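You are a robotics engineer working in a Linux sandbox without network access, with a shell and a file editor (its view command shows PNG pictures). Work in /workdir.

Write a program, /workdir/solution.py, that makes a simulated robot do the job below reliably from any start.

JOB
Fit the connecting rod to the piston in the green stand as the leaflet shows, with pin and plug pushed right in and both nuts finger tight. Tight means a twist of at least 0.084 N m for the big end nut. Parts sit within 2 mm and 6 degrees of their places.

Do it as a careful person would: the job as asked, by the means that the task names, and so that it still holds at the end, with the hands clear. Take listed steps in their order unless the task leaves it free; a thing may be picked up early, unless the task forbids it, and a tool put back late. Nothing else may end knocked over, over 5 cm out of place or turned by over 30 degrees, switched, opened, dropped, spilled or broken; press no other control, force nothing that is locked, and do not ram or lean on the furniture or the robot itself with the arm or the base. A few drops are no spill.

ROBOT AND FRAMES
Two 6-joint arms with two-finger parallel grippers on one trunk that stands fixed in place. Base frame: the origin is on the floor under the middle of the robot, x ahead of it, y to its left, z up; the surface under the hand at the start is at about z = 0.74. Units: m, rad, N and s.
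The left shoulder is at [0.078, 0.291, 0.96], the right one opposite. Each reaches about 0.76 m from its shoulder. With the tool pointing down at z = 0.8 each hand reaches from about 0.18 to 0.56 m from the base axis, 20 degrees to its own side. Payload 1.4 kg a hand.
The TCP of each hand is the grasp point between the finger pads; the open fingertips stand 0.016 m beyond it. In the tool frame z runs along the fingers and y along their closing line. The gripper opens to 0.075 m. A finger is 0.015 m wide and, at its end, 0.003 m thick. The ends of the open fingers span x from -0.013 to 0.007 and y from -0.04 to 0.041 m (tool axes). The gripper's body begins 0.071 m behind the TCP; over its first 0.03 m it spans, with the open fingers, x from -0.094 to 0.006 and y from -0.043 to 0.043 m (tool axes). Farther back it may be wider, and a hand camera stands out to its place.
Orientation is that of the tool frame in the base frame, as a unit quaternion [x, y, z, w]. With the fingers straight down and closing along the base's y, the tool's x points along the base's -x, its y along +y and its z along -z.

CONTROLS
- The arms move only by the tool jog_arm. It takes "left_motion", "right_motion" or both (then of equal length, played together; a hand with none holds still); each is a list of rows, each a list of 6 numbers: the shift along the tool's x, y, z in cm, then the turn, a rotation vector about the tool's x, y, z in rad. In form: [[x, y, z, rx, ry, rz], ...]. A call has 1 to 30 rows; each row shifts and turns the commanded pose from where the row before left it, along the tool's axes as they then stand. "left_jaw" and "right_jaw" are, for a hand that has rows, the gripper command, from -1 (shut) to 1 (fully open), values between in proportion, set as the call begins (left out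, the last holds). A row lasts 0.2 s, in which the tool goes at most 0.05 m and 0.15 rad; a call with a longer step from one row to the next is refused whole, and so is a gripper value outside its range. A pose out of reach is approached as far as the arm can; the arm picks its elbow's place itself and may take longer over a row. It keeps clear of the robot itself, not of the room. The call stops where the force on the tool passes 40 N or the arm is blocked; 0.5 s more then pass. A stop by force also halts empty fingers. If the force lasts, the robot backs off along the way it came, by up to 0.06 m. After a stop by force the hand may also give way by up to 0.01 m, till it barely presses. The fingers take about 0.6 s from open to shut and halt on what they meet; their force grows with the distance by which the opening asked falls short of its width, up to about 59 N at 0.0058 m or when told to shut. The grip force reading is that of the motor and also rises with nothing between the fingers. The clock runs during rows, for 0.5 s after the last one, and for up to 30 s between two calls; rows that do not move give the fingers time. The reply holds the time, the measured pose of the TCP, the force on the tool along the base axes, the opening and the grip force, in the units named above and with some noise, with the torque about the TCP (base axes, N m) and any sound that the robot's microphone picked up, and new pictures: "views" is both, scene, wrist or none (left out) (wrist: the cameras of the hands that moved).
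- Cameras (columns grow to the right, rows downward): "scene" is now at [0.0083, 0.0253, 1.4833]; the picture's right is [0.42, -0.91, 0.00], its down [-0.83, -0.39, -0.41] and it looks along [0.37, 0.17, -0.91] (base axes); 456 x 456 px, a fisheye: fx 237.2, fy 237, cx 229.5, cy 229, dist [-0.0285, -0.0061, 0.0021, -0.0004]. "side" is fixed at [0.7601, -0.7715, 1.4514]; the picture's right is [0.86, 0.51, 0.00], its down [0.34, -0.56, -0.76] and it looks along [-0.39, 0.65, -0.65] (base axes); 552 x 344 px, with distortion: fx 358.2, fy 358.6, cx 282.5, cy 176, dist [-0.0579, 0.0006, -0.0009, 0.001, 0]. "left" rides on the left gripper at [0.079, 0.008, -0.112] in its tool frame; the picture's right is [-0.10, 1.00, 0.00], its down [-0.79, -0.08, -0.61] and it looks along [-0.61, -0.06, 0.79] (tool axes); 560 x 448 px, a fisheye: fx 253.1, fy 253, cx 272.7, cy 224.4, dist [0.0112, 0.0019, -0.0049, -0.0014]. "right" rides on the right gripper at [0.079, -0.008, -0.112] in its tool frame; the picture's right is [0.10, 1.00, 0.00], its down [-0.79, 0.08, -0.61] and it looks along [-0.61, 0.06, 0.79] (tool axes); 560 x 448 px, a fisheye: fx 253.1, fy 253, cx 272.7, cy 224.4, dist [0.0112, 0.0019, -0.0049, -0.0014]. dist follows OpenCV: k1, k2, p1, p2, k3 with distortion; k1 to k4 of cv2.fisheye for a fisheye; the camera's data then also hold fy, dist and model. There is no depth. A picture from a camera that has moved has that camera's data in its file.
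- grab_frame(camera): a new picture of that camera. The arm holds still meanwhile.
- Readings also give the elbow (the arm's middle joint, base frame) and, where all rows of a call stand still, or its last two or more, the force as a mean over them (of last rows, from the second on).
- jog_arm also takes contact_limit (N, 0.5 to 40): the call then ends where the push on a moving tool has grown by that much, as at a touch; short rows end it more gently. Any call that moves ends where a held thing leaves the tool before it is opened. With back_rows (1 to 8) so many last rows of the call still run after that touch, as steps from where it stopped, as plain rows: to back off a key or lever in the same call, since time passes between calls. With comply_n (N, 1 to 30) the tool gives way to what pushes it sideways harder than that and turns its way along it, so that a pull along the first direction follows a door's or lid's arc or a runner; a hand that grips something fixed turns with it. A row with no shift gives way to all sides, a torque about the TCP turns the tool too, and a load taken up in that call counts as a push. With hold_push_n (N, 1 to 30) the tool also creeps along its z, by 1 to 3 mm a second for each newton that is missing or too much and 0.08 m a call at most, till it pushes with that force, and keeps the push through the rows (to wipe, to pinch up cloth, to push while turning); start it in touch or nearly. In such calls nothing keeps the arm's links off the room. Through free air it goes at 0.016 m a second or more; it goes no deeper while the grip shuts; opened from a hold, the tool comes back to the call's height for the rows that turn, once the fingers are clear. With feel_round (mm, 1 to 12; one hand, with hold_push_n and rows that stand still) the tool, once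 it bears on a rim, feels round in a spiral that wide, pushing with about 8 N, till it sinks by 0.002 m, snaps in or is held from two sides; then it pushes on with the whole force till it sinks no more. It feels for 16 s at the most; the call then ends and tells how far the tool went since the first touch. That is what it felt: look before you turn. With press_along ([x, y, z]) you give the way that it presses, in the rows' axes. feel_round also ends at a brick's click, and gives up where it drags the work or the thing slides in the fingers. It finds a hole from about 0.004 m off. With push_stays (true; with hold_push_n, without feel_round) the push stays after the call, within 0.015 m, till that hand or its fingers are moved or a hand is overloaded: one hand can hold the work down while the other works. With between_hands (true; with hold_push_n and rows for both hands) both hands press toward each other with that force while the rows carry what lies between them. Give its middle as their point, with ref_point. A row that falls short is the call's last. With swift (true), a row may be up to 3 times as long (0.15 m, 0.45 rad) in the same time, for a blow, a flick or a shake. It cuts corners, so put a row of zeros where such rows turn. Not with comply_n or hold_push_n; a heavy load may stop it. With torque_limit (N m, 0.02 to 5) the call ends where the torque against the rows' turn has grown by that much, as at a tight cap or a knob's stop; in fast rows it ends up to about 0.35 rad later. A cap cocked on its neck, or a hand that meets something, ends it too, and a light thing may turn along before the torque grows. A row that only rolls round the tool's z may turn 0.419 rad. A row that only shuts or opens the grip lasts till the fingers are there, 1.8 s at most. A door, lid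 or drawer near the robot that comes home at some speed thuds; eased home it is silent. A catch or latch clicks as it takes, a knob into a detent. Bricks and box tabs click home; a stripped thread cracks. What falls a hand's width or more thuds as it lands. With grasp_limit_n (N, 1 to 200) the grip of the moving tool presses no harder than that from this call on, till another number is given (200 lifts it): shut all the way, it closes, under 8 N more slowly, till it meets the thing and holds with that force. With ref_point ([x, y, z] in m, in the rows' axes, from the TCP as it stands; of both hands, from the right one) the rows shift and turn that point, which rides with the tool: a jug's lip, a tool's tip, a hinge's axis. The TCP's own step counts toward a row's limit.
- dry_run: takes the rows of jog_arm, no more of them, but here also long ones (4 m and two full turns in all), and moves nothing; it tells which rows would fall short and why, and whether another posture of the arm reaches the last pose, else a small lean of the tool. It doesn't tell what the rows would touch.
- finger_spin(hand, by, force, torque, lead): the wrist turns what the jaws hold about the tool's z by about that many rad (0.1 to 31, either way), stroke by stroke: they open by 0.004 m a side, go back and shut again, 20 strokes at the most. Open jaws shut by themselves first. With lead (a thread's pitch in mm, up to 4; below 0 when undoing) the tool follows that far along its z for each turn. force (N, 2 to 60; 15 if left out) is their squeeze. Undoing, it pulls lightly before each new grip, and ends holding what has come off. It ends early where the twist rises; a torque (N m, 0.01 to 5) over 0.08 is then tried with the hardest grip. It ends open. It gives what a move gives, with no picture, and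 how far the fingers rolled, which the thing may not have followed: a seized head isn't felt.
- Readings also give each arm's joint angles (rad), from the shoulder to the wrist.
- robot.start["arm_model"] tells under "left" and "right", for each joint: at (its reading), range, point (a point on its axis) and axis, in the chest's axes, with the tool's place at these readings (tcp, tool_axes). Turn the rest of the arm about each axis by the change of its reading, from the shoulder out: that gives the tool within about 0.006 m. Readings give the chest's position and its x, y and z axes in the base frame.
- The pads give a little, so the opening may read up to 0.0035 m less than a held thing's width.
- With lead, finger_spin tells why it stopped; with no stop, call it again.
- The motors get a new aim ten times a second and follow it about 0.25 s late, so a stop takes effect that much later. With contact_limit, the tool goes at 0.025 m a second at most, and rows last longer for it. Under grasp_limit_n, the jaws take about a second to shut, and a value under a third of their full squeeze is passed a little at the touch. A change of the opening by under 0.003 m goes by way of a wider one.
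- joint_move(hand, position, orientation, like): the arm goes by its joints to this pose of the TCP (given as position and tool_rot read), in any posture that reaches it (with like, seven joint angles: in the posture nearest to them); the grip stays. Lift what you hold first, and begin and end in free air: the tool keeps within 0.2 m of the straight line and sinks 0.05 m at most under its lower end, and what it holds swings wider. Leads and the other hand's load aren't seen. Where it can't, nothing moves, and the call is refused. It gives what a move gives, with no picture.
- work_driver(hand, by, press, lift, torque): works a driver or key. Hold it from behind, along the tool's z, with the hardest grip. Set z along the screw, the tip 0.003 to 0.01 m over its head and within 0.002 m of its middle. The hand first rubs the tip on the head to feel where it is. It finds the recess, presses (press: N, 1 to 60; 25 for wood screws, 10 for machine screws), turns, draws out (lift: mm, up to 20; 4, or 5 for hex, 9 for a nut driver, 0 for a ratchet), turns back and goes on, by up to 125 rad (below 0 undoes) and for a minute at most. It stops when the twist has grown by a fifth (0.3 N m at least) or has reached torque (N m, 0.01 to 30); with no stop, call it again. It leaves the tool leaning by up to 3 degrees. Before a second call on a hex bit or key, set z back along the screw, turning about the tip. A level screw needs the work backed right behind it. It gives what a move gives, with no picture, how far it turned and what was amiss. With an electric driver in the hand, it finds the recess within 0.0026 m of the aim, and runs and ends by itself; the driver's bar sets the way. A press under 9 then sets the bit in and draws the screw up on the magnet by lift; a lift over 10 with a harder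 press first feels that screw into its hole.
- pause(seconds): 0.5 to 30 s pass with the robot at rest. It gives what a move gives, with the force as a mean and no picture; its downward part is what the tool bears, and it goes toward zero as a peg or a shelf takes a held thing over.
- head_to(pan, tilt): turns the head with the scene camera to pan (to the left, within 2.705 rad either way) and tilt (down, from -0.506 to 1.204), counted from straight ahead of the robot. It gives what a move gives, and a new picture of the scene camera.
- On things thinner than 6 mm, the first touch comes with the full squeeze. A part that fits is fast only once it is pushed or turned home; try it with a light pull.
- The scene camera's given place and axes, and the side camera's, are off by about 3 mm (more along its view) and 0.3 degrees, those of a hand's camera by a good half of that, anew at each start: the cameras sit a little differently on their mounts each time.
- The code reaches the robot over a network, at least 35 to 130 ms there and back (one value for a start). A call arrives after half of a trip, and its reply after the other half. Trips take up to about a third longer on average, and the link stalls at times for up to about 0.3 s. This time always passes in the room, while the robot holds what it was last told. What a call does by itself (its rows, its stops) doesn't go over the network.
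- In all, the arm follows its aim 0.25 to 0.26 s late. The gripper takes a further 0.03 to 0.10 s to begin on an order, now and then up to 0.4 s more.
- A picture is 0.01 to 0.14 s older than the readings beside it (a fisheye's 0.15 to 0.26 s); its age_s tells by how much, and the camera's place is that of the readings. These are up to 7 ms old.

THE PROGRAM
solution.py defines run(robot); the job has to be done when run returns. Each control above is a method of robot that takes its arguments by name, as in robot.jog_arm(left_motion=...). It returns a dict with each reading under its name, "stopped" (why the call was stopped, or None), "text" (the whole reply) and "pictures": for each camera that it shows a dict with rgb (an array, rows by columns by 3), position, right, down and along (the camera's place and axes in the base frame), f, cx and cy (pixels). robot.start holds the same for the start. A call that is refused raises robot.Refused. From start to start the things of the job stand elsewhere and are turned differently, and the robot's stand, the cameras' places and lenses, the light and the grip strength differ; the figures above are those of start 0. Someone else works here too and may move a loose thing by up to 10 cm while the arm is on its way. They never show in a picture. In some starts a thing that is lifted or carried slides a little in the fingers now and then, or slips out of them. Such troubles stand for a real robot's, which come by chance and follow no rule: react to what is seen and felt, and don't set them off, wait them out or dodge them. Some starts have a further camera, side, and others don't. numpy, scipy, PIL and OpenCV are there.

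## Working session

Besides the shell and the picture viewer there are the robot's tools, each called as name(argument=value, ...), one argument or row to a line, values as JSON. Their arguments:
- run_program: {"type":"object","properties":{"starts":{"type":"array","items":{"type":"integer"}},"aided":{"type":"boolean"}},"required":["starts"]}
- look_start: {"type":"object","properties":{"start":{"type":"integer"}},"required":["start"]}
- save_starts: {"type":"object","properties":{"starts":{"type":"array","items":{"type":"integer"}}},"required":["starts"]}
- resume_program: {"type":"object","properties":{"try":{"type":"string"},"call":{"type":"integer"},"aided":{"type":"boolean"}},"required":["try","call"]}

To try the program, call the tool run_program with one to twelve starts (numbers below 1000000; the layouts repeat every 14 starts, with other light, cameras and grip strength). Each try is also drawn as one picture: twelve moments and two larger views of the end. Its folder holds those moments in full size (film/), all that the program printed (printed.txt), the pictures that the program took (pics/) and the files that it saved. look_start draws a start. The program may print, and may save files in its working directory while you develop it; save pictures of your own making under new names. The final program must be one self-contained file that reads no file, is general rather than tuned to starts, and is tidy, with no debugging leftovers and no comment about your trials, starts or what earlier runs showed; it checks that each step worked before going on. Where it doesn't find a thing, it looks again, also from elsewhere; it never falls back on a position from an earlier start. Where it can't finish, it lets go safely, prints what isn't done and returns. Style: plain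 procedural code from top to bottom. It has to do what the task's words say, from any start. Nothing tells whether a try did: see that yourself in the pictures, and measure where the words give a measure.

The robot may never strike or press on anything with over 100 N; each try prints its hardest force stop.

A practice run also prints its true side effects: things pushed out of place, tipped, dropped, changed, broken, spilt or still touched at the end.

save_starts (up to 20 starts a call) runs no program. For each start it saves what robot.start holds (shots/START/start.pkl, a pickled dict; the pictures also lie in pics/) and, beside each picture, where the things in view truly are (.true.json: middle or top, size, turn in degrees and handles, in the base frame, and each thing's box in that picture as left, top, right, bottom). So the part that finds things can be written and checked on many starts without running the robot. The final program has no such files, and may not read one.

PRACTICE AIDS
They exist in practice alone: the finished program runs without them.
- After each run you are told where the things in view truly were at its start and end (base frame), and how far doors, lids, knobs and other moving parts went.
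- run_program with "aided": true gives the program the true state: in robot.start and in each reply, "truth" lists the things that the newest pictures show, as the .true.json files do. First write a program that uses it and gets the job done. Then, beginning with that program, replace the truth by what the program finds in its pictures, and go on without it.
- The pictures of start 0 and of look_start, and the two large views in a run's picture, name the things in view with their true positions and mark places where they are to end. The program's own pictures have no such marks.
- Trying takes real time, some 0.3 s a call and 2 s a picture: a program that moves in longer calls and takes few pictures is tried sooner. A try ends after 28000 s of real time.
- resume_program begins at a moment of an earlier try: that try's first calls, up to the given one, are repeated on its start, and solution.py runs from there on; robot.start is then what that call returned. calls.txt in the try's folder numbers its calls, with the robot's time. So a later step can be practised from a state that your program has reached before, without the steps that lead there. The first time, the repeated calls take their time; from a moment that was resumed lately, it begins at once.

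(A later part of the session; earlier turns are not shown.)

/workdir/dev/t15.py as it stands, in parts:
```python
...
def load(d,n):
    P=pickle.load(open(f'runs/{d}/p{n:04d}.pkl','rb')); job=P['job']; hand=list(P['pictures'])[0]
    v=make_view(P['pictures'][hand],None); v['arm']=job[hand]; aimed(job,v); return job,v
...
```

```bash
cd /workdir && cat src/70_find.py src/45_spot.py
```

```text
# ---------------------------------------------------------------- finding things

RACK = dict(pin=shift(0, 49.3, 17.7), plug=shift(1.3, 4.2, 17.7))


def on_bench(mm, degrees):
    """Covariance of a thing that rests on something level."""
    return spread([mm, mm, 0.3], [0.3, 0.3, degrees])


def scene_view(job, pan):
    """A picture from the head's camera, with the arms out of the way and the robot itself masked."""
    chest, trunk = job["furniture"][0]
    robot = [placed(cuboid(*zip(*trunk), UNSEEN), chest)]
    for hand in HANDS:
        park(job, job[hand])
        robot += [cuboid(*np.add.outer(centre, [-radius, radius]) / MM, UNSEEN)
                  for centre, radius in zip(*arm_balls(job[hand], job[hand]["q"], BODY_BALLS))]
    job["robot"].head_to(pan=float(pan), tilt=0.9)
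    picture = job["robot"].grab_frame(camera="scene")["pictures"]["scene"]
    return dict(make_view(picture, stated_pose(picture)), masks=[join(*robot)])


def find_stand(job):
    solid = join(MESH["stand"], MESH["piston"])
    for pan in (0, -0.5, 0.5, -1, 1):
        view = scene_view(job, pan)
        area = (turn(EZ * pan) @ shift(520, 0, BENCH / MM), (0.27, 0.5))
        guesses = [T for _, T in spot(view, "stand", [], area, RESTS["stand"])[:3]]
        T, score = best_fit(view, solid, guesses, spread([12, 12, 0.01], [0.01, 0.01, 6]), [], job["random"], 12)
        if score > 0.55:
            T = T if T[:2, 0] @ T[:2, 3] > 0 else T @ turn(EZ * np.pi)
            believe(job, "stand", T, spread(0, 0))
            believe(job, "piston", T, spread([0.4, 0.4, 0.1], [0.1, 0.1, 2]))
            job["furniture"].append((T, ((290, -1500, 0), (400, 1500, 600))))  # the wall behind the bench
            return
    raise Unfinished("the green stand was not found")


def find_leaflet(job):
    """The leaflet stands close to the work, so the arms must know where."""
    stand = job["at"]["stand"]
    for aside in (-0.1, 0.2, -0.4):
        view = scene_view(job, bearing(stand[:3, 3]) + aside)
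        facing = [(pose(stand[:3, :3]) @ turn(-EZ * 30 * DEG), 70)]
        guesses = [T for _, T in spot(view, "leaflet", others(job), (stand @ shift(600), (0.5, 1.0)), facing)]
        T, score = best_fit(view, MESH["leaflet"], guesses, spread([25, 25, 0.01], [0.01, 0.01, 6]),
                            others(job), job["random"], 40)
        if score > 0.5:
            job["leaflet"] = placed(LEAFLET_MASK, T)
            job["furniture"] += [(T @ LEAFLET_LEAN, ((-3, -215, 0), (20, 215, 305))),
                                 (T, ((0, -215, 0), (195, 215, 8)))]
            return
    raise Unfinished("the leaflet was not found")


def work_area(job):
    return job["at"]["stand"] @ shift(-70), (0.29, 0.5)


def rests(job, name):
    """The ways in which a thing may be resting."""
    return RESTS[kind(name)] if name in job["fallen"] else RESTS[kind(name)][:1]


def survey(job, names):
    """Look over the bench with the head's camera and note where these loose things lie now."""
    stand = job["at"]["stand"]
    view = scene_view(job, bearing(stand[:3, 3]) + job["random"].uniform(-0.15, 0.15))
    known = [job["leaflet"]] + [placed(MESH[kind(n)], T) for n, T in job["at"].items() if n not in names]
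    plainest_first = ["block", "rod", "shell", "cap", "pin", "plug", "nut"]
    for name in sorted(names, key=lambda n: (plainest_first.index(kind(n)), n in job["fallen"])):
        sort = kind(name)
        found = [T for score, T in spot(view, sort, known, work_area(job), rests(job, name)) if score > SPOTTED[sort]]
        same = [T for T in found if name in job["at"] and norm(middle(name, T) - middle(name, job["at"][name])) < 0.014]
        if found and not same:
            believe(job, name, fit([view], MESH[sort], found[0], on_bench(6, 8), known, (3, 2, 2))[0], on_bench(5, 15))
        log('survey', name, len(found), len(same), job['at'][name][:3, 3] * 1e3 if name in job['at'] else None)
        if name in job["at"]:
            known.append(placed(MESH[sort], job["at"][name]))
        known += [placed(MESH[sort], T) for T in same[:1]]


def middle(name, T):
    edges = MESH[kind(name)]["edge"]
    return apply(T, (edges.min((0, 1)) + edges.max((0, 1))) / 2)


def viewpoint(job, arm, point, direction, distance, name=None, margin=0.025):
    """A free tool pose whose camera sees a point from about this direction and distance, and how far off that is."""
    random, n = job["random"], 1500
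    R = tool_axes((bearing(point, arm["base"]) + random.uniform(-1.5, 1.5, n))[:, None],
                  random.uniform(-0.3, 1.3, (n, 1)), random.normal(0, 0.25, (n, 1)))
    sight_line = R @ rot(-EY * 18 * DEG) @ EZ
    away = distance * np.exp(np.abs(random.normal(0, 0.3, n)))
    eye = point - sight_line * away[:, None]
    T = pose(R, eye - R @ arm["mount"][:3, 3])
    q, spare = joints_for(arm, T)
    cost = norm(sight_line - unit(direction)) + 1.5 * np.log(away / distance) + 0.1 * norm(q[:, 4:])
    best = [i for i in np.argsort(cost) if spare[i] > 0.1 and T[i, 0, 3] > 0.22][:200]
    hiding = join(job["leaflet"], placed(join(MESH["stand"], MESH["piston"]), job["at"]["stand"]))
    for i, room in zip(best, clearance(job, arm, q[best], load_balls(arm, 75))):
        if room > margin and (name == "stand" or not hidden(eye[i], point + 0.004 * np.eye(3), hiding).any()):
            return T[i], cost[i]
    return None, np.inf


def calibrate(job, arm):
    """Learn where the camera sits from the fingers in its picture, and the arm's errors from views of the stand."""
    views = []
    for gap in (40, 75):
        set_gap(job, arm, gap)
        views.append((dict(look(job, arm), T=arm["mount"], masks=[], only=BLACK), arm["gap"]))
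    doubt = spread([1.5, 1.5, 3], 0.17, carried(-arm["mount"][:3, 3]) @ both(arm["mount"][:3, :3]))
    for view, gap in views:
        fingers, _, score = fit([view], hand_mesh(gap), np.eye(4), doubt, reaches=(10, 7, 5, 3, 2, 2))
        log('mount', gap, fingers[:3, 3] * 1e3, score)
    arm["mount"] = inv(fingers) @ arm["mount"]
    stand, seen = job["at"]["stand"], 0
    centre = apply(stand, [0, 0, 0.075])
    for aside, down, distance in ((0, 45, 0.28), (25, 30, 0.22), (-30, 50, 0.22), (-25, 15, 0.21), (30, 55, 0.2),
                                  (35, 15, 0.2), (0, 65, 0.22), (0, 20, 0.19)):
        heading = (bearing(centre, arm["base"]) + bearing(stand[:3, 0])) / 2 + aside * DEG
        T, _ = viewpoint(job, arm, centre, rot(EZ * heading) @ rot(EY * down * DEG) @ EX, distance, "stand",
                         0.025 if seen else 0.05)
        if T is not None:
            travel(job, arm, T)
            seen += sight(job, look(job, arm), "stand")
    arm["ready"] = seen >= 4


def lowest(name, T):
    return apply(T, MESH[kind(name)]["edge"])[..., 2].min()


def resting_fit(job, view, name, area, rest, support=None):
    """The best pose of a thing that rests in this way in an area of the bench or of a support, and its score."""
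    sort, solid = kind(name), MESH[kind(name)]
    known, slack = others(job, name, support) + [job["leaflet"]], spread([3, 3, 1.5], [0.01, 0.01, 8])
    spotted = [T for score, T in spot(view, sort, known, area, [rest])[:2] if score > 0.2]
    if not spotted:
        return None, 0
    shade, view = paint_maps(view, sort, known, area)[0], clearest(view, name, spotted[0])

    def turned(yaws):
        return [turn(EZ * yaw * DEG, middle(name, T)) @ T for T in spotted for yaw in yaws]

    guesses = turned((0, -20, 20, 45, 70, 90, 110, 135) if sort in ("shell", "nut") else [0])
    guesses += [spotted[0] @ shift(y=y) for y in (-28, -14, 14, 28) if sort == "block"]  # the pin hides one end of it
    T, score = best_fit(view, solid, guesses, slack, known, job["random"], 3, shade)
    if score < 0.65:
        guesses = [T] + [search(view, solid, guess, 4 * slack, known)[0] for guess in turned((-6, 0, 6))[:3]]
        T, score = best_fit(view, solid, guesses, slack, known, job["random"], 5, shade)
    if 0.3 < score < 0.6 and name in job["fallen"] and sort not in ("plug", "nut"):
        leaning, better = best_fit(view, solid, [T], spread(2, 9), known, job["random"], 20, shade)
        T, score = (leaning, better - 0.1) if better > score + 0.15 else (T, score)
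    return pose(T[:3, :3], on_level(view, project(view, T[:3, 3]), T[2, 3] + area[0][2, 3] - lowest(name, T))), score


def recognise(job, view, name, reach):
    """Find a loose thing anew in a hand's picture, within a reach of where it was believed to be."""
    sort, fallen = kind(name), name in job["fallen"]
    areas = {None: (pose(p=[*middle(name, job["at"][name])[:2], BENCH]), (reach, reach))}
    if fallen and name != "block" and norm((job["at"].get("block", shift()) - job["at"][name])[:2, 3]) < reach + 0.05:
        sight(job, view, "block")
        areas["block"] = (job["at"]["block"] @ shift(z=9), (0.027, 0.071))
    T, score = max((resting_fit(job, view, name, area, rest, support) for support, area in areas.items()
                    for rest in rests(job, name)), key=lambda found: found[1])
    log('recognise', name, len(areas), score)
    least = 0.3 if sort == "pin" else 0.45  # the pin mirrors the bench, so its outline is faint
    if score < least:
        return False
    if sort in ("block", "pin") and T[:3, 0] @ job["at"]["stand"][:3, 0] < 0:
        T = T @ HALF_TURN
    rocking = dict(shell=[3, 0, 0], plug=[0, 8, 0]).get(sort, 0)
    believe(job, name, T, on_bench(2, 3) + spread(0, rocking, both(T[:3, :3])) + fallen * spread(0.7, 1))
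    return sight(job, view, name, least - 0.05)


def close_view(job, point, distance, slant=0):
    """A picture of a point on the bench from above, or from one of several slants. None if no hand gets there."""
    direction = -EZ + 0.7 * bool(slant) * rot(EZ * 2.1 * slant) @ EX
    choices = [(*viewpoint(job, arm, point, direction, distance), arm) for arm in ready_arms(job)]
    T, _, arm = min(choices, key=lambda choice: choice[1], default=(None, None, None))
    if T is None:
        return None
    travel(job, use(job, arm), T, gap=75)
    return look(job, arm)


def ready_arms(job):
    return [job[hand] for hand in HANDS if job[hand]["ready"]]


def use(job, arm):
    """Clear the other arm out of this one's way."""
    park(job, other_arm(job, arm))
    return arm


def racked(job, name):
    """Whether a part is taken to lie in its rails on the block."""
    lies_low = name in job["at"] and job["at"][name][2, 3] < BENCH + 0.014
    return name in RACK and name not in job["fitted"] and not lies_low


def loose(job):
    """The things that lie free on the bench itself."""
    return [name for name in THINGS[2:] if name not in job["fitted"] and not racked(job, name)]


def lose(job, name, point):
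    """Note that a thing may lie any way up; it is first looked for below a point."""
    job["fallen"].append(name)
    believe(job, name, pose(p=[*point[:2], BENCH]) @ RESTS[kind(name)][0][0], on_bench(5, 15))


def seek(job, name, slant=0):
    """Look for a thing about where it is believed to be, first widely if it has fallen. Returns the view of it."""
    for reach in [0.16] * (name in job["fallen"]) + [0.16 if name in ("rod", "block") else 0.07]:
        distance = 0.14 + 0.45 * reach + 0.02 * slant
        view = name in job["at"] and close_view(job, middle(name, job["at"][name]), distance, slant)
        if not (view and recognise(job, view, name, reach)):
            return None
    return view


def find_on_block(job, name):
    for slant in range(2):
        view = seek(job, "block", slant) or locate(job, "block")
        for part in RACK:
            if racked(job, part):
                T = job["at"]["block"] @ RACK[part]
                believe(job, part, T, spread([3.5, 1.5, 0.5], [0.5, 0.5, 1], both(T[:3, :3])) * 4 ** slant)
        if sight(job, view, name):
            return view
    return lose(job, name, job["at"][name][:3, 3])


def locate(job, name):
    """Find a loose thing exactly: where it is believed to be, where the head sees it, or anywhere on the bench."""
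    view = racked(job, name) and find_on_block(job, name)
    for slant in range(3):
        view = view or seek(job, name, slant)
        if view:
            return view
        survey(job, loose(job))
    spots = apply(job["at"]["stand"], list(itertools.product((-0.23, -0.09, 0.05), np.linspace(-0.4, 0.4, 6), [0])))
    last = job["at"].get(name, job["at"]["stand"])[:3, 3]
    for point in spots[np.argsort(norm(spots - last))]:
        lose(job, name, point)
        view = seek(job, name)
        if view:
            return view
    del job["at"][name]
    raise Unfinished("the %s was not found" % name)


# ---------------------------------------------------------------- spotting things on the bench by colour and outline

PAINT = dict(stand=GREEN, leaflet=CREAM, block=CREAM, rod=STEEL, cap=STEEL, pin=STEEL, shell=COPPER, plug=COPPER,
             nut=BLACK)
SPOTTED = dict(block=0.5, rod=0.42, cap=0.33, pin=0.3, shell=0.15, plug=0.1, nut=0.25)

# The ways in which each thing can rest on the bench, the usual one first, and the turn after which each repeats.
ON_END, UPSIDE_DOWN, HALF_TURN = turn(-EY * 90 * DEG), turn(EX * np.pi), turn(EZ * np.pi)
RESTS = dict(
    stand=[(shift(), 180)], leaflet=[(shift(), 360)], block=[(shift(), 180)],
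    rod=[(shift(z=9.3) @ ON_END, 360), (shift(z=12.1) @ turn(EX * 77 * DEG), 360)],
    cap=[(shift(), 180), (shift(z=12.5) @ ON_END, 360), (shift(z=23.8) @ UPSIDE_DOWN, 180),
         (shift(z=33) @ turn(EX * 90 * DEG), 360)],
    shell=[(shift(z=20), 180), (shift(z=12.5) @ ON_END, 360), (UPSIDE_DOWN, 180)],
    pin=[(shift(z=7.9), 180), (shift(z=20.5) @ ON_END, 15)],
    plug=[(shift(z=7) @ turn(EY * 17 * DEG), 360), (shift(z=10) @ ON_END, 15)],
    nut=[(shift(), 60), (shift(z=6.5) @ turn(EX * 90 * DEG), 180)])


def grown(mask, border):
    return cv2.dilate(np.uint8(mask), np.ones((2 * border + 1,) * 2, np.uint8)) > 0


def silhouette(view, solid, border=0):
    """A mask of the pixels that a placed solid covers, and where its corner lies in the picture."""
    front = ((solid["tri"][:, 0] - view["T"][:3, 3]) * solid["normal"]).sum(1) < 0
    corners = project(view, solid["tri"][front])
    low = np.floor(corners.min((0, 1))).astype(int) - border
    count = np.zeros(2 * (np.ceil(corners.max((0, 1))).astype(int) + border + 1 - low)[::-1], np.int16)
    for triangle, sign in zip(np.int32((corners - low + 0.25) * 32), solid["sign"][front]):
        count += cv2.fillConvexPoly(np.zeros_like(count), triangle, int(sign), shift=4)
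    return cv2.resize(np.float32(count > 0), None, fx=0.5, fy=0.5, interpolation=cv2.INTER_AREA) > 0.6, low


def covered(view, solids, border):
    """A mask of the whole picture: the pixels on or near these solids, whose long sides the lens bends."""
    mask, share = np.zeros(view["image"].shape[:2], np.uint8), np.arange(12)[:, None] / 12
    for solid in solids:
        ahead = ((solid["tri"] - view["T"][:3, 3]) @ view["T"][:3, 2] > 0.02).any(1)
        corners = solid["tri"][ahead][:, :, None]
        for outline in project(view, corners + share * (np.roll(corners, -1, 1) - corners)):
            cv2.fillPoly(mask, [np.int32(outline.reshape(-1, 2) * 16)], 1, shift=4)
    return grown(mask, border)


def paint_maps(view, sort, known, area):
    """How much each pixel looks like a sort of thing and like bare ground, within an area and apart from known solids.

    An area is a pose on the bench or the block and half its length and width."""
    pixels = np.moveaxis(np.indices(view["image"].shape[:2])[::-1], 0, -1).astype(float)
    free = in_frame(view, pixels) & ~covered(view, known, 1) & ~covered(view, view["masks"], 4)
    free &= (np.abs(apply(inv(area[0]), on_level(view, pixels, area[0][2, 3]))[..., :2]) < area[1]).all(-1)
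    r, g, b = np.moveaxis(np.log(cv2.GaussianBlur(view["image"], (0, 0), 0.6) + 6), -1, 0)
    light, warm, green = (r + g + b) / 3, r - b, g - (r + b) / 2
    bare = free & (warm <= np.percentile(warm[free], 45) + 0.05) if free.any() else ~free
    near = cv2.GaussianBlur(np.float32(bare), (0, 0), 14) + 1e-4
    light, warm, green = (x - np.median(x[bare]) for x in (light, warm, green))

    def ramp(x, low, high):
        return np.float32(np.clip((x - low) / (high - low), 0, 1))

    if area[0][2, 3] > BENCH + 0.005:
        shade = np.maximum(ramp(light, -0.15, -0.4), ramp(warm, 0.3, 0.6))
        return shade * free, np.where(free, 1 - shade, np.float32(0.5))
    light, warm = (x - cv2.GaussianBlur(np.float32(x * bare), (0, 0), 14) / near for x in (light, warm))
    copper, leafy = ramp(warm, 0.55, 0.9), ramp(green, 0.1, 0.25) * ramp(warm, 0.6, 0.4)
    amid_copper = ramp(cv2.GaussianBlur(copper, (0, 0), 3), 0.15, 0.35)
    shades = {GREEN: leafy, COPPER: copper, BLACK: ramp(light, -0.2, -0.6) * (1 - leafy) * (1 - copper),
              CREAM: ramp(light, 0.1, 0.3) * ramp(warm, 0.1, 0.25),
              STEEL: ramp(warm, 0.07, 0.2) * (1 - leafy) * (1 - amid_copper * (sort == "pin"))}
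    ground = ramp(np.abs(light), 0.4, 0.2) * ramp(warm, 0.2, 0.07)
    return shades[PAINT[sort]] * free, np.where(free, ground, np.float32(0.1))


def spot(view, sort, known, area, rests):
    """Likely resting poses of a sort of thing in an area, best first, each with a score up to 1."""
    shade, ground = paint_maps(view, sort, known, area)
    solid, level, found = MESH[sort], area[0][2, 3], []
    size = np.sort(np.ptp(solid["edge"], axis=(0, 1))) * view["focal"][0] / norm((view["T"] - area[0])[:3, 3])
    heat = cv2.GaussianBlur(shade, (0, 0), size[1] / 4) * cv2.blur(ground, (int(2 * size[2]) + 3,) * 2)
    rim = int(np.clip(size[0] / 4, 2, 6))
    for _ in range(6):
        _, peak, _, pixel = cv2.minMaxLoc(heat)
        cv2.circle(heat, pixel, int(0.6 * size[2] + 2), 0, -1)
        if peak < 0.02:
            break
        tried = []
        for rest, period in rests:
            for yaw in np.arange(0, period, 10) * DEG:
                T = turn(EZ * yaw) @ rest
                centre = (apply(T, solid["edge"]).min((0, 1)) + apply(T, solid["edge"]).max((0, 1))) / 2
                T[:3, 3] += on_level(view, np.array(pixel), level + centre[2]) - centre
                inside, low = silhouette(view, placed(solid, T), rim + 2)
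                ring = grown(inside, rim + 1) & ~grown(inside, 1)
                if not inside.any():
                    continue
                reach = int(0.35 * size[2] + 2)
                a, b = (gathered(image, np.argwhere(mask)[:, ::-1] + low, 1 / mask.sum(), reach)
                        for image, mask in ((shade, inside), (0.5 * (ground + 1 - shade), ring)))
                _, score, _, at = cv2.minMaxLoc(a * b * b)
                ends = on_level(view, np.array([pixel, np.add(pixel, at) - reach]), level + centre[2])
                tried.append((score, pose(p=ends[1] - ends[0]) @ T))
        found += sorted(tried, key=lambda entry: -entry[0])[:1]
    return sorted(found, key=lambda entry: -entry[0])


def best_fit(view, solid, guesses, covariance, masks, random, rounds, shade=None):
    """The best of many fits that begin near the guesses, or near the best one so far.

    With a shade, a fit counts for less where it does not lie on that."""
    def tried(guess):
        T, _, score = fit([view], solid, guess, covariance, masks)
        if shade is None:
            return T, score, score
        inside, low = silhouette(view, placed(solid, T), 6)
        within, around = (lookup(shade, np.argwhere(mask)[None, :32000, ::-1] + low).mean() if mask.any() else 0
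                          for mask in (inside, grown(inside, 5) & ~grown(inside, 1)))
        return T, score * min(within / 0.35, 1) + 0.2 * (within - 2 * around - 0.4), score + within - 2 * around

    fits = [tried(T) for T in guesses]
    for _ in range(rounds * bool(fits)):
        fits.append(tried(nudge(max(fits, key=lambda f: f[2])[0], random.multivariate_normal(np.zeros(6), covariance))))
    return max(fits, key=lambda f: f[2], default=(None, 0.0))[:2]
```

```bash
cd /workdir && cat src/55_belief.py src/40_vision.py; cat dev/lib.py dev/tr.py dev/pv.py
```

```text
# ---------------------------------------------------------------- what is known, and how well
# One covariance covers the errors of both arms and a nudge of every thing. The stand sets the frame.

THINGS = ("stand", "piston", "rod", "pin", "plug", "shell", "cap", "nut 1", "nut 2", "block")


class Unfinished(Exception):
    """A step did not work."""


class Slipped(Unfinished):
    """A thing fell out of the fingers."""


def slot(name):
    """Where an arm or a thing sits in the covariance."""
    n = len(ERROR_MEAN)
    if name in HANDS:
        return slice(n * HANDS.index(name), n * HANDS.index(name) + n)
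    return slice(2 * n + 6 * THINGS.index(name), 2 * n + 6 * THINGS.index(name) + 6)


def kind(name):
    return name.split()[0]


def read_pose(reply, hand):
    return pose(Rotation.from_quat(reply[hand + "_tool_rot"]).as_matrix(), reply[hand + "_position"])


def wander(job, arm, kept):
    """Of each joint's wandering error, keep this share and let the rest be unknown again."""
    at = slot(arm["hand"]).start + np.arange(6)
    arm["error"][:6] *= kept
    job["cov"][at] *= kept[:, None]
    job["cov"][:, at] *= kept
    job["cov"][at, at] += (1 - kept ** 2) * ERROR_SPREAD[:6] ** 2


def motor_angles(arm, reply):
    """The motors' angles from their own readings and from the tool's, which are rounded in different ways."""
    by_tool = ideal_joints(arm, read_pose(reply, arm["hand"]))[0]
    direct = arm["sense"] * np.array(reply[arm["hand"] + "_joint angles"])[MOTORS]
    if not arm["zeros"] or np.abs(by_tool - arm["q"]).max() > 0.05:
        arm["zeros"].append(by_tool - direct)
    rates = statics(arm, by_tool)[1] * np.repeat([4, 0.6], 3)[:, None]
    return by_tool + np.linalg.solve(rates.T @ rates + np.eye(6), direct + np.mean(arm["zeros"], 0) - by_tool)


def take_readings(job, reply):
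    for hand in HANDS:
        arm = job[hand]
        arm["read"], arm["gap"] = read_pose(reply, hand), reply[hand + "_finger_gap"] / MM
        motors = motor_angles(arm, reply)
        arm["lag"] = ideal_joints(arm, arm["command"])[0] - motors
        ahead, arm["slack"] = windup(arm, motors, arm["lag"])
        turned = motors - ahead - arm["q"]
        turned[0] *= np.clip((turned[0] / 0.004) ** 2, 0.25, 1)  # this joint rests in its play and reads unsteadily
        wander(job, arm, np.exp(-np.abs(turned) / 0.15))
        arm["q"] = arm["q"] + turned


def make_job(robot):
    variance = np.r_[ERROR_SPREAD, ERROR_SPREAD, np.zeros(6 * len(THINGS))] ** 2
    trunk = (pose(p=robot.start["chest position"]), ((-200, -450, -185), (178, 450, -95)))
    job = dict(robot=robot, cov=np.diag(variance), at={}, furniture=[trunk], fitted=[], fallen=[], tried=[], bringer={},
               random=np.random.default_rng(0))
    for hand in HANDS:
        job[hand] = make_arm(robot.start, hand)
        job[hand]["mount"] = inv(read_pose(robot.start, hand)) @ stated_pose(robot.start["pictures"][hand])
    take_readings(job, robot.start)
    return job


def holder(job, name):
    return next((job[hand] for hand in HANDS if job[hand]["holds"] == name), None)


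def where(job, name):
    arm = holder(job, name)
    return tool_at(arm) @ arm["grip"] if arm else job["at"][name]


def believe(job, name, T, covariance):
    """Start afresh with a thing that no hand holds."""
    job["at"][name] = T
    job["cov"][slot(name)] = job["cov"][:, slot(name)] = 0
    job["cov"][slot(name), slot(name)] = covariance


def others(job, *names):
    """The meshes of the known things, apart from these."""
    return [placed(MESH[kind(other)], where(job, other)) for other in job["at"] if other not in names]


def look(job, arm):
    """A new picture from a hand's camera."""
    picture = job["robot"].grab_frame(camera=arm["hand"])["pictures"][arm["hand"]]
    view = make_view(picture, tool_at(arm) @ arm["mount"])
    view["arm"] = arm
    return aimed(job, view)


def aimed(job, view):
    """The view with its camera and the hands in it where they are now believed to be."""
    view["T"] = tool_at(view["arm"]) @ view["arm"]["mount"]
    view["masks"] = [placed(hand_mesh(job[hand]["gap"] + more), tool_at(job[hand]) @ shift(x, 0, 1))
                     for hand in HANDS for more, x in ((-2, -1), (2, 1))]
    return view


def clearest(view, name, T):
    """The view to fit a thing in. On the bench the plug's highlights outdo its outline, so its colour alone is kept."""
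    if name != "plug" or T[2, 3] > BENCH + 0.013:
        return view
    warm = np.log((view["image"][..., 0] + 6) / (view["image"][..., 2] + 6))
    copper = 90 * np.clip(warm - np.percentile(warm, 25), 0.12, 0.7) + 100
    return dict(view, image=np.dstack([copper] * 3), only=COPPER, edges=[])


def sight(job, view, name, least=0.5):
    """Fit a resting thing in a hand's picture and, if it matches, learn from that about it and the arm."""
    arm, guess, solid = aimed(job, view)["arm"], job["at"][name], MESH[kind(name)]
    view, (T, rates) = clearest(view, name, guess), error_rates(arm, arm["q"])
    if name == "pin" and guess[2, 3] < BENCH + 0.013:  # it may roll, and a highlight may have passed for its edge
        job["cov"][slot(name), slot(name)] += spread([0, 3.5, 0], [0, 0, 2], both(rot(EZ * bearing(guess[:3, 0]))))
    carry = carried(guess[:3, 3] - T[:3, 3])
    H = np.zeros((6, len(job["cov"])))
    H[:, slot(name)], H[:, slot(arm["hand"])] = np.eye(6), -carry @ rates
    depth = np.r_[guess[:3, 3] - view["T"][:3, 3], 0, 0, 0] * (0 if name == "stand" else 0.01)
    before = H @ job["cov"] @ H.T + spread(0.2, 0.06, carry) + np.outer(depth, depth)
    found, information, score = search(view, solid, guess, before, others(job, name))
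    if score < 0.62:
        begin = search(view, solid, guess, before + spread(2.5, 0.3, carry), others(job, name))[0]
        again = fit([view], solid, guess, before, others(job, name), (2.5, 2, 2), begin)
        found, information, score = max((found, information, score), again, key=lambda f: f[2])
    if score >= least:
        after = np.linalg.inv(np.linalg.inv(before) + information)
        gain = job["cov"] @ H.T @ np.linalg.inv(before)
        step = gain @ between(guess, found)
        job["cov"] -= gain @ (before - after) @ gain.T
        for hand in HANDS:
            job[hand]["error"] += step[slot(hand)]
        for other in job["at"]:
            job["at"][other] = nudge(job["at"][other], step[slot(other)])
    return score >= least


def sight_held(job, view, mm, degrees):
    """Fit the held thing in its own hand's picture, to learn how it sits or has slid.

    It may have moved by about so many mm and degrees in its own axes, turning about the fingertips."""
    arm = aimed(job, view)["arm"]
    name = arm["holds"]
    degrees, least = (0.2, 0.28) if name == "pin" else (degrees, 0.4)  # the pin is too faint to tell its slant
    guess = where(job, name)
    axes = carried(guess[:3, 3] - apply(tool_at(arm), TIP)) @ both(guess[:3, :3])
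    found, _, score = search(view, MESH[kind(name)], guess, spread(mm, degrees, axes), others(job, name))
    if score >= least:
        arm["grip"] = inv(tool_at(arm)) @ found
    return score >= least


# ---------------------------------------------------------------- cameras

def make_view(picture, camera_pose):
    """A picture with the pose of its camera; 'masks' lists meshes that hide things in it."""
    image = picture["rgb"].astype(np.float32)
    fine = image - cv2.GaussianBlur(image, (0, 0), 1.5)
    grain = 1.5 * np.median(np.abs(fine[image.sum(2) > 60]))
    return dict(image=image, grain=max(grain, 0.7), T=camera_pose, masks=[], edges=[], dist=np.array(picture["dist"]),
                focal=np.array([picture["f"], picture["fy"]]), centre=np.array([picture["cx"], picture["cy"]]))


def stated_pose(picture):
    return pose(square(np.array([picture["right"], picture["down"], picture["along"]]).T), picture["position"])


def fisheye(view, angle):
    k, a2 = view["dist"], angle ** 2
    return 1 + a2 * (k[0] + a2 * (k[1] + a2 * (k[2] + a2 * k[3])))


def project(view, points):
    p = (points - view["T"][:3, 3]) @ view["T"][:3, :3]
    r = np.hypot(p[..., 0], p[..., 1]) + 1e-12
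    angle = np.minimum(np.arctan2(r, p[..., 2]), 1.4)
    return p[..., :2] * (angle * fisheye(view, angle) / r)[..., None] * view["focal"] + view["centre"]


def rays(view, pixels):
    d = (pixels - view["centre"]) / view["focal"]
    angle = r = np.minimum(norm(d), 1.3)
    for _ in range(4):
        angle = r / fisheye(view, angle)
    local = np.concatenate([unit(d) * np.sin(angle)[..., None], np.cos(angle)[..., None]], -1)
    return local @ view["T"][:3, :3].T


def on_level(view, pixels, z):
    """Where the pixels' rays meet a level plane."""
    d, eye = rays(view, pixels), view["T"][:3, 3]
    return eye + d * ((z - eye[2]) / np.minimum(d[..., 2], -1e-3))[..., None]


def in_frame(view, pixels, border=4):
    size = np.array(view["image"].shape[1::-1])
    inside = ((pixels > border) & (pixels < size - 1 - border)).all(-1)
    return inside & (norm((pixels - view["centre"]) / view["focal"]) < 1.04)


def lookup(image, pixels):
    pixels = pixels.astype(np.float32)
    return cv2.remap(image, pixels[..., 0], pixels[..., 1], cv2.INTER_LINEAR, borderMode=cv2.BORDER_REPLICATE)


# ---------------------------------------------------------------- fitting meshes to the edges in pictures

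def hidden(eye, points, solid, slack=0.4 * MM):
    """Which points the solid hides from the eye."""
    corners = solid["tri"] - eye
    volume = np.linalg.det(corners)
    front = ((corners[:, 0] * solid["normal"]).sum(1) < 0) & (np.abs(volume) > 1e-13)
    corners = corners[front]
    dual = np.cross(corners[:, [1, 2, 0]], corners[:, [2, 0, 1]]) / volume[front, None, None]
    sight = points - eye
    sight = (sight - slack * unit(sight)).T
    a, b, c = (dual[:, i] @ sight for i in range(3))
    return solid["sign"][front] @ ((a > 0) & (b > 0) & (c > 0) & (a + b + c > 1)) > 0


def edge_samples(view, solid, masks=(), spacing=3.0):
    """Points on the visible edges of a placed solid, with each edge's outward normal in the picture."""
    eye = view["T"][:3, 3]
    facing = np.einsum("efk,ek->ef", solid["flanks"], eye - solid["edge"].mean(1)) > 0
    rim = facing[:, 0] != facing[:, 1]
    crease = facing.all(1) & ((solid["flanks"][:, 0] * solid["flanks"][:, 1]).sum(1) < 0.85)
    chosen = np.flatnonzero((rim | crease) & (solid["paint"] != UNSEEN))
    ends = project(view, solid["edge"][chosen])
    length = norm(ends[:, 1] - ends[:, 0]) + 1e-6
    run = np.cumsum(length)
    marks = np.arange(spacing / 2, run[-1], spacing)
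    which = np.searchsorted(run, marks)
    index, share = chosen[which], 1 - (run[which] - marks) / length[which]
    a, b = solid["edge"][index, 0], solid["edge"][index, 1]
    point = a + share[:, None] * (b - a)
    lifted = point + 0.05 * MM * unit(solid["flanks"][index].sum(1))
    pixel = project(view, point)
    normal = unit(project(view, point + 0.1 * MM * unit(b - a)) - pixel)[:, ::-1] * [1, -1]
    normal *= np.where(((project(view, lifted) - pixel) * normal).sum(1) < 0, -1, 1)[:, None]
    keep = in_frame(view, pixel)
    for other in (solid, *masks, *view["masks"]):
        keep[keep] = ~hidden(eye, lifted[keep], other)
    found = dict(point=point, pixel=pixel, normal=normal, rim=rim[index], paint=solid["paint"][index],
                 index=index, share=share)
    return {key: value[keep] for key, value in found.items()}


def edge_offsets(view, samples, reach):
    """For each sample, how far along its normal the picture has an edge, and how clear that is (0 to 1)."""
    normal, step = samples["normal"], 0.5
    offsets = np.arange(-reach - 1.5, reach + 1.6, step)
    line = samples["pixel"][:, None] + offsets[:, None] * normal[:, None]
    tangent = (normal[:, ::-1] * [1, -1])[:, None]
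    profile = sum(lookup(view["image"], line + side * tangent) for side in (-1.2, 0, 1.2)) / 3
    profile = profile ** 2 / (2 * profile.mean((1, 2), keepdims=True) + 2)
    slope = profile[:, 3:] - profile[:, :-3]
    grey = slope.mean(2, keepdims=True)
    slope = np.sqrt(grey[..., 0] ** 2 + 3 * ((slope - grey) ** 2).mean(2))
    before, here, after = slope[:, :-2], slope[:, 1:-1], slope[:, 2:]
    offsets = (offsets[3:] + offsets[:-3])[1:-1] / 2
    clear = here ** 2 / (here ** 2 + (2 + 2 * view["grain"]) ** 2)
    merit = ((here >= before) & (here > after)) * clear * here ** 0.3 * np.exp(-(offsets / reach) ** 2)
    best = (np.arange(len(merit)), merit.argmax(1))
    peak = 0.5 * (after - before)[best] / np.maximum((2 * here - before - after)[best], 1e-6)
    return offsets[best[1]] + step * np.clip(peak, -0.5, 0.5), clear[best] ** 2 * (merit[best] > 0)


def crowded(samples):
    """Samples with another edge so near that the picture blurs the two into one."""
    apart = samples["pixel"][None] - samples["pixel"][:, None]
    normal = samples["normal"]
    across = np.abs((apart * normal[:, None]).sum(2))
    return ((across > 0.6) & (across < 2.8) & (norm(apart) < 3.2) & (np.abs(normal @ normal.T) > 0.9)).any(1)


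def pixel_rates(view, samples, about):
    """How far each sample moves along its normal (px) as its solid is nudged about a point."""
    point, normal = samples["point"], samples["normal"]
    rate = np.stack([((project(view, point + 1e-5 * e) - samples["pixel"]) * normal).sum(1) for e in np.eye(3)], 1)
    return np.hstack([rate, np.cross(point - about, rate)]) / 1e-5


def edge_terms(view, solid, masks, reach):
    """Samples of a placed solid, their offsets to the picture's edges (px), and their weights."""
    samples = edge_samples(view, solid, masks, spacing=2.0 if reach < 3 else 3.0)
    if "only" in view:
        keep = samples["rim"] & (samples["paint"] == view["only"])
        samples = {key: value[keep] for key, value in samples.items()}
    if not len(samples["point"]):
        return samples, np.zeros(0), np.zeros(0)
    offset, clear = edge_offsets(view, samples, reach)
    trust = np.where(crowded(samples), 0.15, 1.0) * np.where(samples["rim"], 1.0, 0.5)
    samples["match"] = np.sqrt(clear) * np.exp(-0.5 * (offset / 0.7) ** 2)
    samples["trust"] = trust
    return samples, offset, clear * trust


def fit(views, solid, guess, covariance, masks=(), reaches=(7, 5, 4, 3, 2.5, 2, 2), begin=None):
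    """The pose of a solid, near the guess, that lays its edges on those in the views.

    Returns the pose, the information that the pictures hold about it, and the share of edges that match."""
    T = guess if begin is None else begin
    stiffness = np.linalg.inv(covariance)
    for reach in reaches:
        here = placed(solid, T)
        terms = [(view, *edge_terms(view, here, masks, reach)) for view in views]
        terms = [t for t in terms if len(t[2])]
        if sum(len(t[2]) for t in terms) < 8:
            return guess, np.zeros((6, 6)), 0.0
        rates = np.vstack([pixel_rates(view, samples, T[:3, 3]) for view, samples, _, _ in terms])
        offset, weight = (np.concatenate([t[i] for t in terms]) for i in (2, 3))
        step = np.zeros(6)
        for scale in reach * np.array([0.6, 0.4, 0.25, 0.25]):
            w = weight / (1 + ((offset - rates @ step) / scale) ** 2) ** 2 / (0.3 * reach) ** 2
            information = rates.T @ (rates * w[:, None])
            step = np.linalg.solve(information + stiffness, rates.T @ (w * offset) + stiffness @ between(T, guess))
        T = nudge(T, step)
    match, trust = (np.concatenate([t[1][key] for t in terms]) for key in ("match", "trust"))
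    return T, information, float(match @ trust / trust.sum())


def search(view, solid, guess, covariance, masks):
    """Like fit, from several beginnings where the guess may be many pixels off."""
    middle = apply(guess, solid["edge"].mean((0, 1)))
    pixel = project(view, middle)
    rates = (project(view, middle + 1e-4 * np.eye(3)) - pixel).T / 1e-4 @ carried(middle - guess[:3, 3])[:3]
    doubt = np.sqrt(np.linalg.eigvalsh(rates @ covariance @ rates.T)[-1])
    masks = [m for m in masks if overlap(view, placed(solid, guess), m, 3 * doubt + 8)]
    samples = edge_samples(view, placed(solid, guess), masks)
    if doubt < 2.5 or not len(samples["point"]):
        return fit([view], solid, guess, covariance, masks, reaches=(5, 4, 3, 2.5, 2, 2))
    steps = likely_shifts(view, samples, int(min(3 * doubt, 60)))
    fits = [fit([view], solid, guess, covariance, masks, begin=swung(view, guess, pixel, step)) for step in steps]
    strayed = np.array([between(guess, f[0]) for f in fits])
    unlikely = (strayed @ np.linalg.inv(covariance) * strayed).sum(1)
    return fits[np.argmax([f[2] for f in fits] - 0.004 * unlikely)]


def overlap(view, a, b, border):
    a, b = project(view, a["edge"][:, 0]), project(view, b["edge"][:, 0])
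    return (a.min(0) < b.max(0) + border).all() and (b.min(0) < a.max(0) + border).all()


def edge_maps(view):
    """The cosine and sine of twice the direction of the picture's edges, scaled by how clear they are."""
    if not view["edges"]:
        image = cv2.GaussianBlur(view["image"], (0, 0), 0.8)
        dx, dy = (cv2.Sobel(image, cv2.CV_32F, *order) / 8 for order in ((1, 0), (0, 1)))
        xx, xy, yy = (dx * dx).sum(2), (dx * dy).sum(2), (dy * dy).sum(2)
        floor = 3 * (1 + view["grain"]) ** 2
        view["edges"] = [cv2.GaussianBlur(np.float32(x / (xx + yy + floor)), (0, 0), 1.0) for x in (xx - yy, 2 * xy)]
    return view["edges"]


def gathered(shade, pixels, weights, reach):
    """For each shift up to the reach, what the weighted pixels gather from a one-channel image."""
    spots = np.round(pixels).astype(int)
    low = spots.min(0)
    stamp = np.zeros(np.ptp(spots, axis=0)[::-1] + 1, np.float32)
    np.add.at(stamp, tuple((spots - low).T[::-1]), weights)
    size = np.array(stamp.shape[::-1]) + 2 * reach
    patch = cv2.warpAffine(shade, np.c_[np.eye(2), reach - low], tuple(map(int, size)), flags=cv2.INTER_NEAREST)
    return cv2.matchTemplate(patch, stamp, cv2.TM_CCORR)


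def likely_shifts(view, samples, reach):
    """No shift, and the two shifts (px) that lay the samples best on the picture's edges."""
    x, y = samples["normal"].T
    total = sum(gathered(shade, samples["pixel"], weights, reach)
                for shade, weights in zip(edge_maps(view), (x * x - y * y, 2 * x * y)))
    steps = [np.zeros(2)]
    for _ in range(2):
        at = cv2.minMaxLoc(total)[3]
        cv2.circle(total, at, 6, -1e9, -1)
        steps += [np.subtract(at, reach)] * int(norm(np.subtract(at, reach)) > 3)
    return steps


def swung(view, T, pixel, step):
    """T swung about the camera so that what showed at a pixel shows a step away."""
    a, b = rays(view, np.array([pixel, pixel + step]))
    return turn(unit(np.cross(a, b)) * np.arccos(min(a @ b, 1)), view["T"][:3, 3]) @ T


import pickle,glob,json,os,sys,time
for f in sorted(glob.glob('/workdir/src/*.py')): exec(compile(open(f).read(),f,'exec'))
np.set_printoptions(precision=1,suppress=True,linewidth=220)
_s=open('/workdir/dev/vt.py').read(); exec(_s[_s.index('def draw'):_s.index('def bundle')])
import pickle,glob,sys
d,word,a,b=sys.argv[1],sys.argv[2].split(','),int(sys.argv[3]),int(sys.argv[4]); last=None
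for f in sorted(glob.glob(f'runs/{d}/p[01]*.pkl')):
    n=int(f[-8:-4])
    if a<=n<=b:
        P=pickle.load(open(f,'rb')); v=[(t['centre'],t['yaw'],t['tilt']) for t in P['truth'] or [] if any(w in t['name'] for w in word)]
        if v!=last and v: print(n,v); last=v
# usage: pv.py dir n [n...] [names=a,b] [zoom=name] [raw=1]: overlays of beliefs
exec(open('/workdir/dev/lib.py').read())
log=print
o=dict(a.split('=') for a in sys.argv if '=' in a); A=[a for a in sys.argv[1:] if '=' not in a]
ims=[]; size=tuple(map(int,o.get('size','600x500').split('x')))
for n in A:
    if 'start' in n: d=n; continue
    P=pickle.load(open(f'runs/{d}/p{int(n):04d}.pkl','rb')); job=P['job']
    hand=[h for h in P['pictures']][0]; pic=P['pictures'][hand]
    if hand=='scene': v=make_view(pic,stated_pose(pic))
    else:
        arm=job[hand]; v=make_view(pic,None); v['arm']=arm; aimed(job,v)
        for nm in o.get('sight','').split(','):
            if nm=='held': sight_held(job,v,spread(1.5,[2,5,2]))
            elif nm: sight(job,v,nm.replace('_',' '))
        aimed(job,v)
    names=[x.replace('_',' ') for x in o.get('names','stand').split(',')]
    box=None
    if 'zoom' in o:
        if o['zoom']=='all': box=[0,0,*v['image'].shape[1::-1]]
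        else:
            z=o['zoom'].replace('_',' '); px=project(v,placed(MESH[kind(z)],where(job,z))['edge'][:,0]); m=float(o.get('m',25)); box=[*(px.min(0)-m),*(px.max(0)+m)]
    sol=[placed(MESH[kind(x)],where(job,x)) for x in names]
    if 'raw' in o: sol=[placed(MESH['nut'],shift(0,0,5000))]
    ims.append(draw(v,sol,box=box,size=size,flip=hand!='scene'))
sheet(ims,int(o.get('cols',2)))
```

```bash
cd /workdir && cat dev/t22.py | head -60; cat dev/regress.py; python3 - <<'E'
import pickle
P=pickle.load(open('runs/048_start169/p0292.pkl','rb'))
for t in P['truth']:
    if 'shell' in t['name']: print(t)
E
for d in runs/048_* runs/045_* runs/044_*; do python3 dev/tr.py ${d#runs/} shell 0 12 | head -1; done
```

```text
exec(open('/workdir/dev/lib.py').read())
log=print
ims=[]
for d,n in (('045_start157',10),('045_start157',56),('044_start143',10)):
    P=pickle.load(open('runs/%s/p%04d.pkl'%(d,n),'rb')); job=P['job']; pic=P['pictures']['scene']; v=make_view(pic,stated_pose(pic))
    job['leaflet']=placed(LEAFLET_MASK,job['furniture'][-1][0])
    known=[job['leaflet']]+[placed(MESH[k],job['at'][k]) for k in ('stand','piston')]
    print([(round(s,2),np.round(middle('rod',T)[:2]*1e3)) for s,T in spot(v,'rod',known,work_area(job),RESTS['rod'][:1])])
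    s,g=paint_maps(v,'rod',known,work_area(job))
    ims.append(draw(dict(v,image=np.dstack([s,g,0*s])*255+1),known[1:2],box=[80,150,400,390],size=(480,360),flip=False))
for n in (62,64,70):
    P=pickle.load(open('runs/045_start157/p%04d.pkl'%n,'rb')); job=P['job']; hand=list(P['pictures'])[0]
    v=make_view(P['pictures'][hand],None); v['arm']=job[hand]; aimed(job,v)
    r=recognise(job,v,'rod',0.16); px=project(v,middle('rod',job['at']['rod']))
    ims.append(draw(v,[placed(MESH['rod'],job['at']['rod'])],box=[px[0]-160,px[1]-120,px[0]+160,px[1]+120],size=(480,360),flip=True))
sheet(ims,3)
exec(open('/workdir/dev/lib.py').read())
import re
S=[0]
def log(*a):
    if a[0]=='recognise': S[0]=a[-1]
for d in sys.argv[1:]:
    out=[]
    for l in open(f'runs/{d}/log.txt'):
        m=re.match(r'\[(\d+) .*\] recognise (\D+(?: \d)??) \d+ ([\d.]+)$',l.strip()) or re.match(r'\[(\d+) .*\] recognise (nut \d) \d+ ([\d.]+)$',l.strip())
        if not m: continue
        n,name,old=int(m[1]),m[2],float(m[3]); P=pickle.load(open(f'runs/{d}/p{n:04d}.pkl','rb')); job=P['job']; job.setdefault('fallen',[])
        if name in job['fallen'] and n%int(os.environ.get("K",3)): continue
        hand=[h for h in P['pictures']][0]; v=make_view(P['pictures'][hand],None); v['arm']=job[hand]; aimed(job,v)
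        t0=time.time(); r=recognise(job,v,name,.16 if name in job['fallen']+['rod','block'] else .07); T=job['at'][name]
        word = dict(rod='conn', pin='gud').get(name, name.split()[0]); tr=[t for t in P['truth'] or [] if word in t['name']]
        e=min([norm(middle(name,T)-t['centre'])*1e3 for t in tr],default=-1)
        out.append('%d %s%s %.2f>%.2f%s'%(n,name,'*'*(name in job['fallen']),old,S[0],(' e%.0f'%e if e>25 else '') if r else ' NO'))
    print(d,' | '.join(out))
{'name': 'bearing shell', 'centre': [0.648, 0.044, 0.752], 'size': [0.04, 0.025, 0.02], 'yaw': 79.0, 'tilt': 90, 'foot_top_z': [0.74, 0.765]}
5 [([0.55, -0.166, 0.75], 14.0, 0)]
5 [([0.415, -0.068, 0.75], -116.0, 0)]
5 [([0.625, -0.162, 0.75], -13.0, 0)]
5 [([0.437, -0.025, 0.75], 27.0, 0)]
5 [([0.626, 0.074, 0.75], 19.0, 11)]
5 [([0.309, 0.02, 0.75], -62.0, 0)]
5 [([0.489, -0.236, 0.75], 116.0, 0)]
5 [([0.482, 0.218, 0.75], 19.0, 0)]
5 [([0.423, -0.322, 0.75], -19.0, 0)]
5 [([0.515, -0.25, 0.75], 51.0, 0)]
5 [([0.523, 0.087, 0.75], 61.0, 0)]
5 [([0.503, -0.012, 0.75], -164.0, 0)]
5 [([0.625, -0.162, 0.75], -13.0, 0)]
5 [([0.437, -0.025, 0.75], 27.0, 0)]
5 [([0.626, 0.074, 0.75], 19.0, 11)]
5 [([0.309, 0.02, 0.75], -62.0, 0)]
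5 [([0.489, -0.236, 0.75], 116.0, 0)]
5 [([0.482, 0.218, 0.75], 19.0, 0)]
5 [([0.423, -0.322, 0.75], -19.0, 0)]
5 [([0.515, -0.25, 0.75], 51.0, 0)]
5 [([0.523, 0.087, 0.75], 61.0, 0)]
5 [([0.503, -0.012, 0.75], -164.0, 0)]
5 [([0.484, -0.006, 0.75], -88.0, 0)]
5 [([0.539, -0.11, 0.75], -47.0, 0)]
5 [([0.437, -0.025, 0.75], 27.0, 0)]
5 [([0.309, 0.02, 0.75], -62.0, 0)]
5 [([0.489, -0.236, 0.75], 116.0, 0)]
5 [([0.482, 0.218, 0.75], 19.0, 0)]
5 [([0.423, -0.322, 0.75], -19.0, 0)]
5 [([0.515, -0.25, 0.75], 51.0, 0)]
5 [([0.523, 0.087, 0.75], 61.0, 0)]
5 [([0.503, -0.012, 0.75], -164.0, 0)]
5 [([0.484, -0.006, 0.75], -88.0, 0)]
5 [([0.539, -0.11, 0.75], -47.0, 0)]
5 [([0.415, -0.068, 0.75], -116.0, 0)]
```

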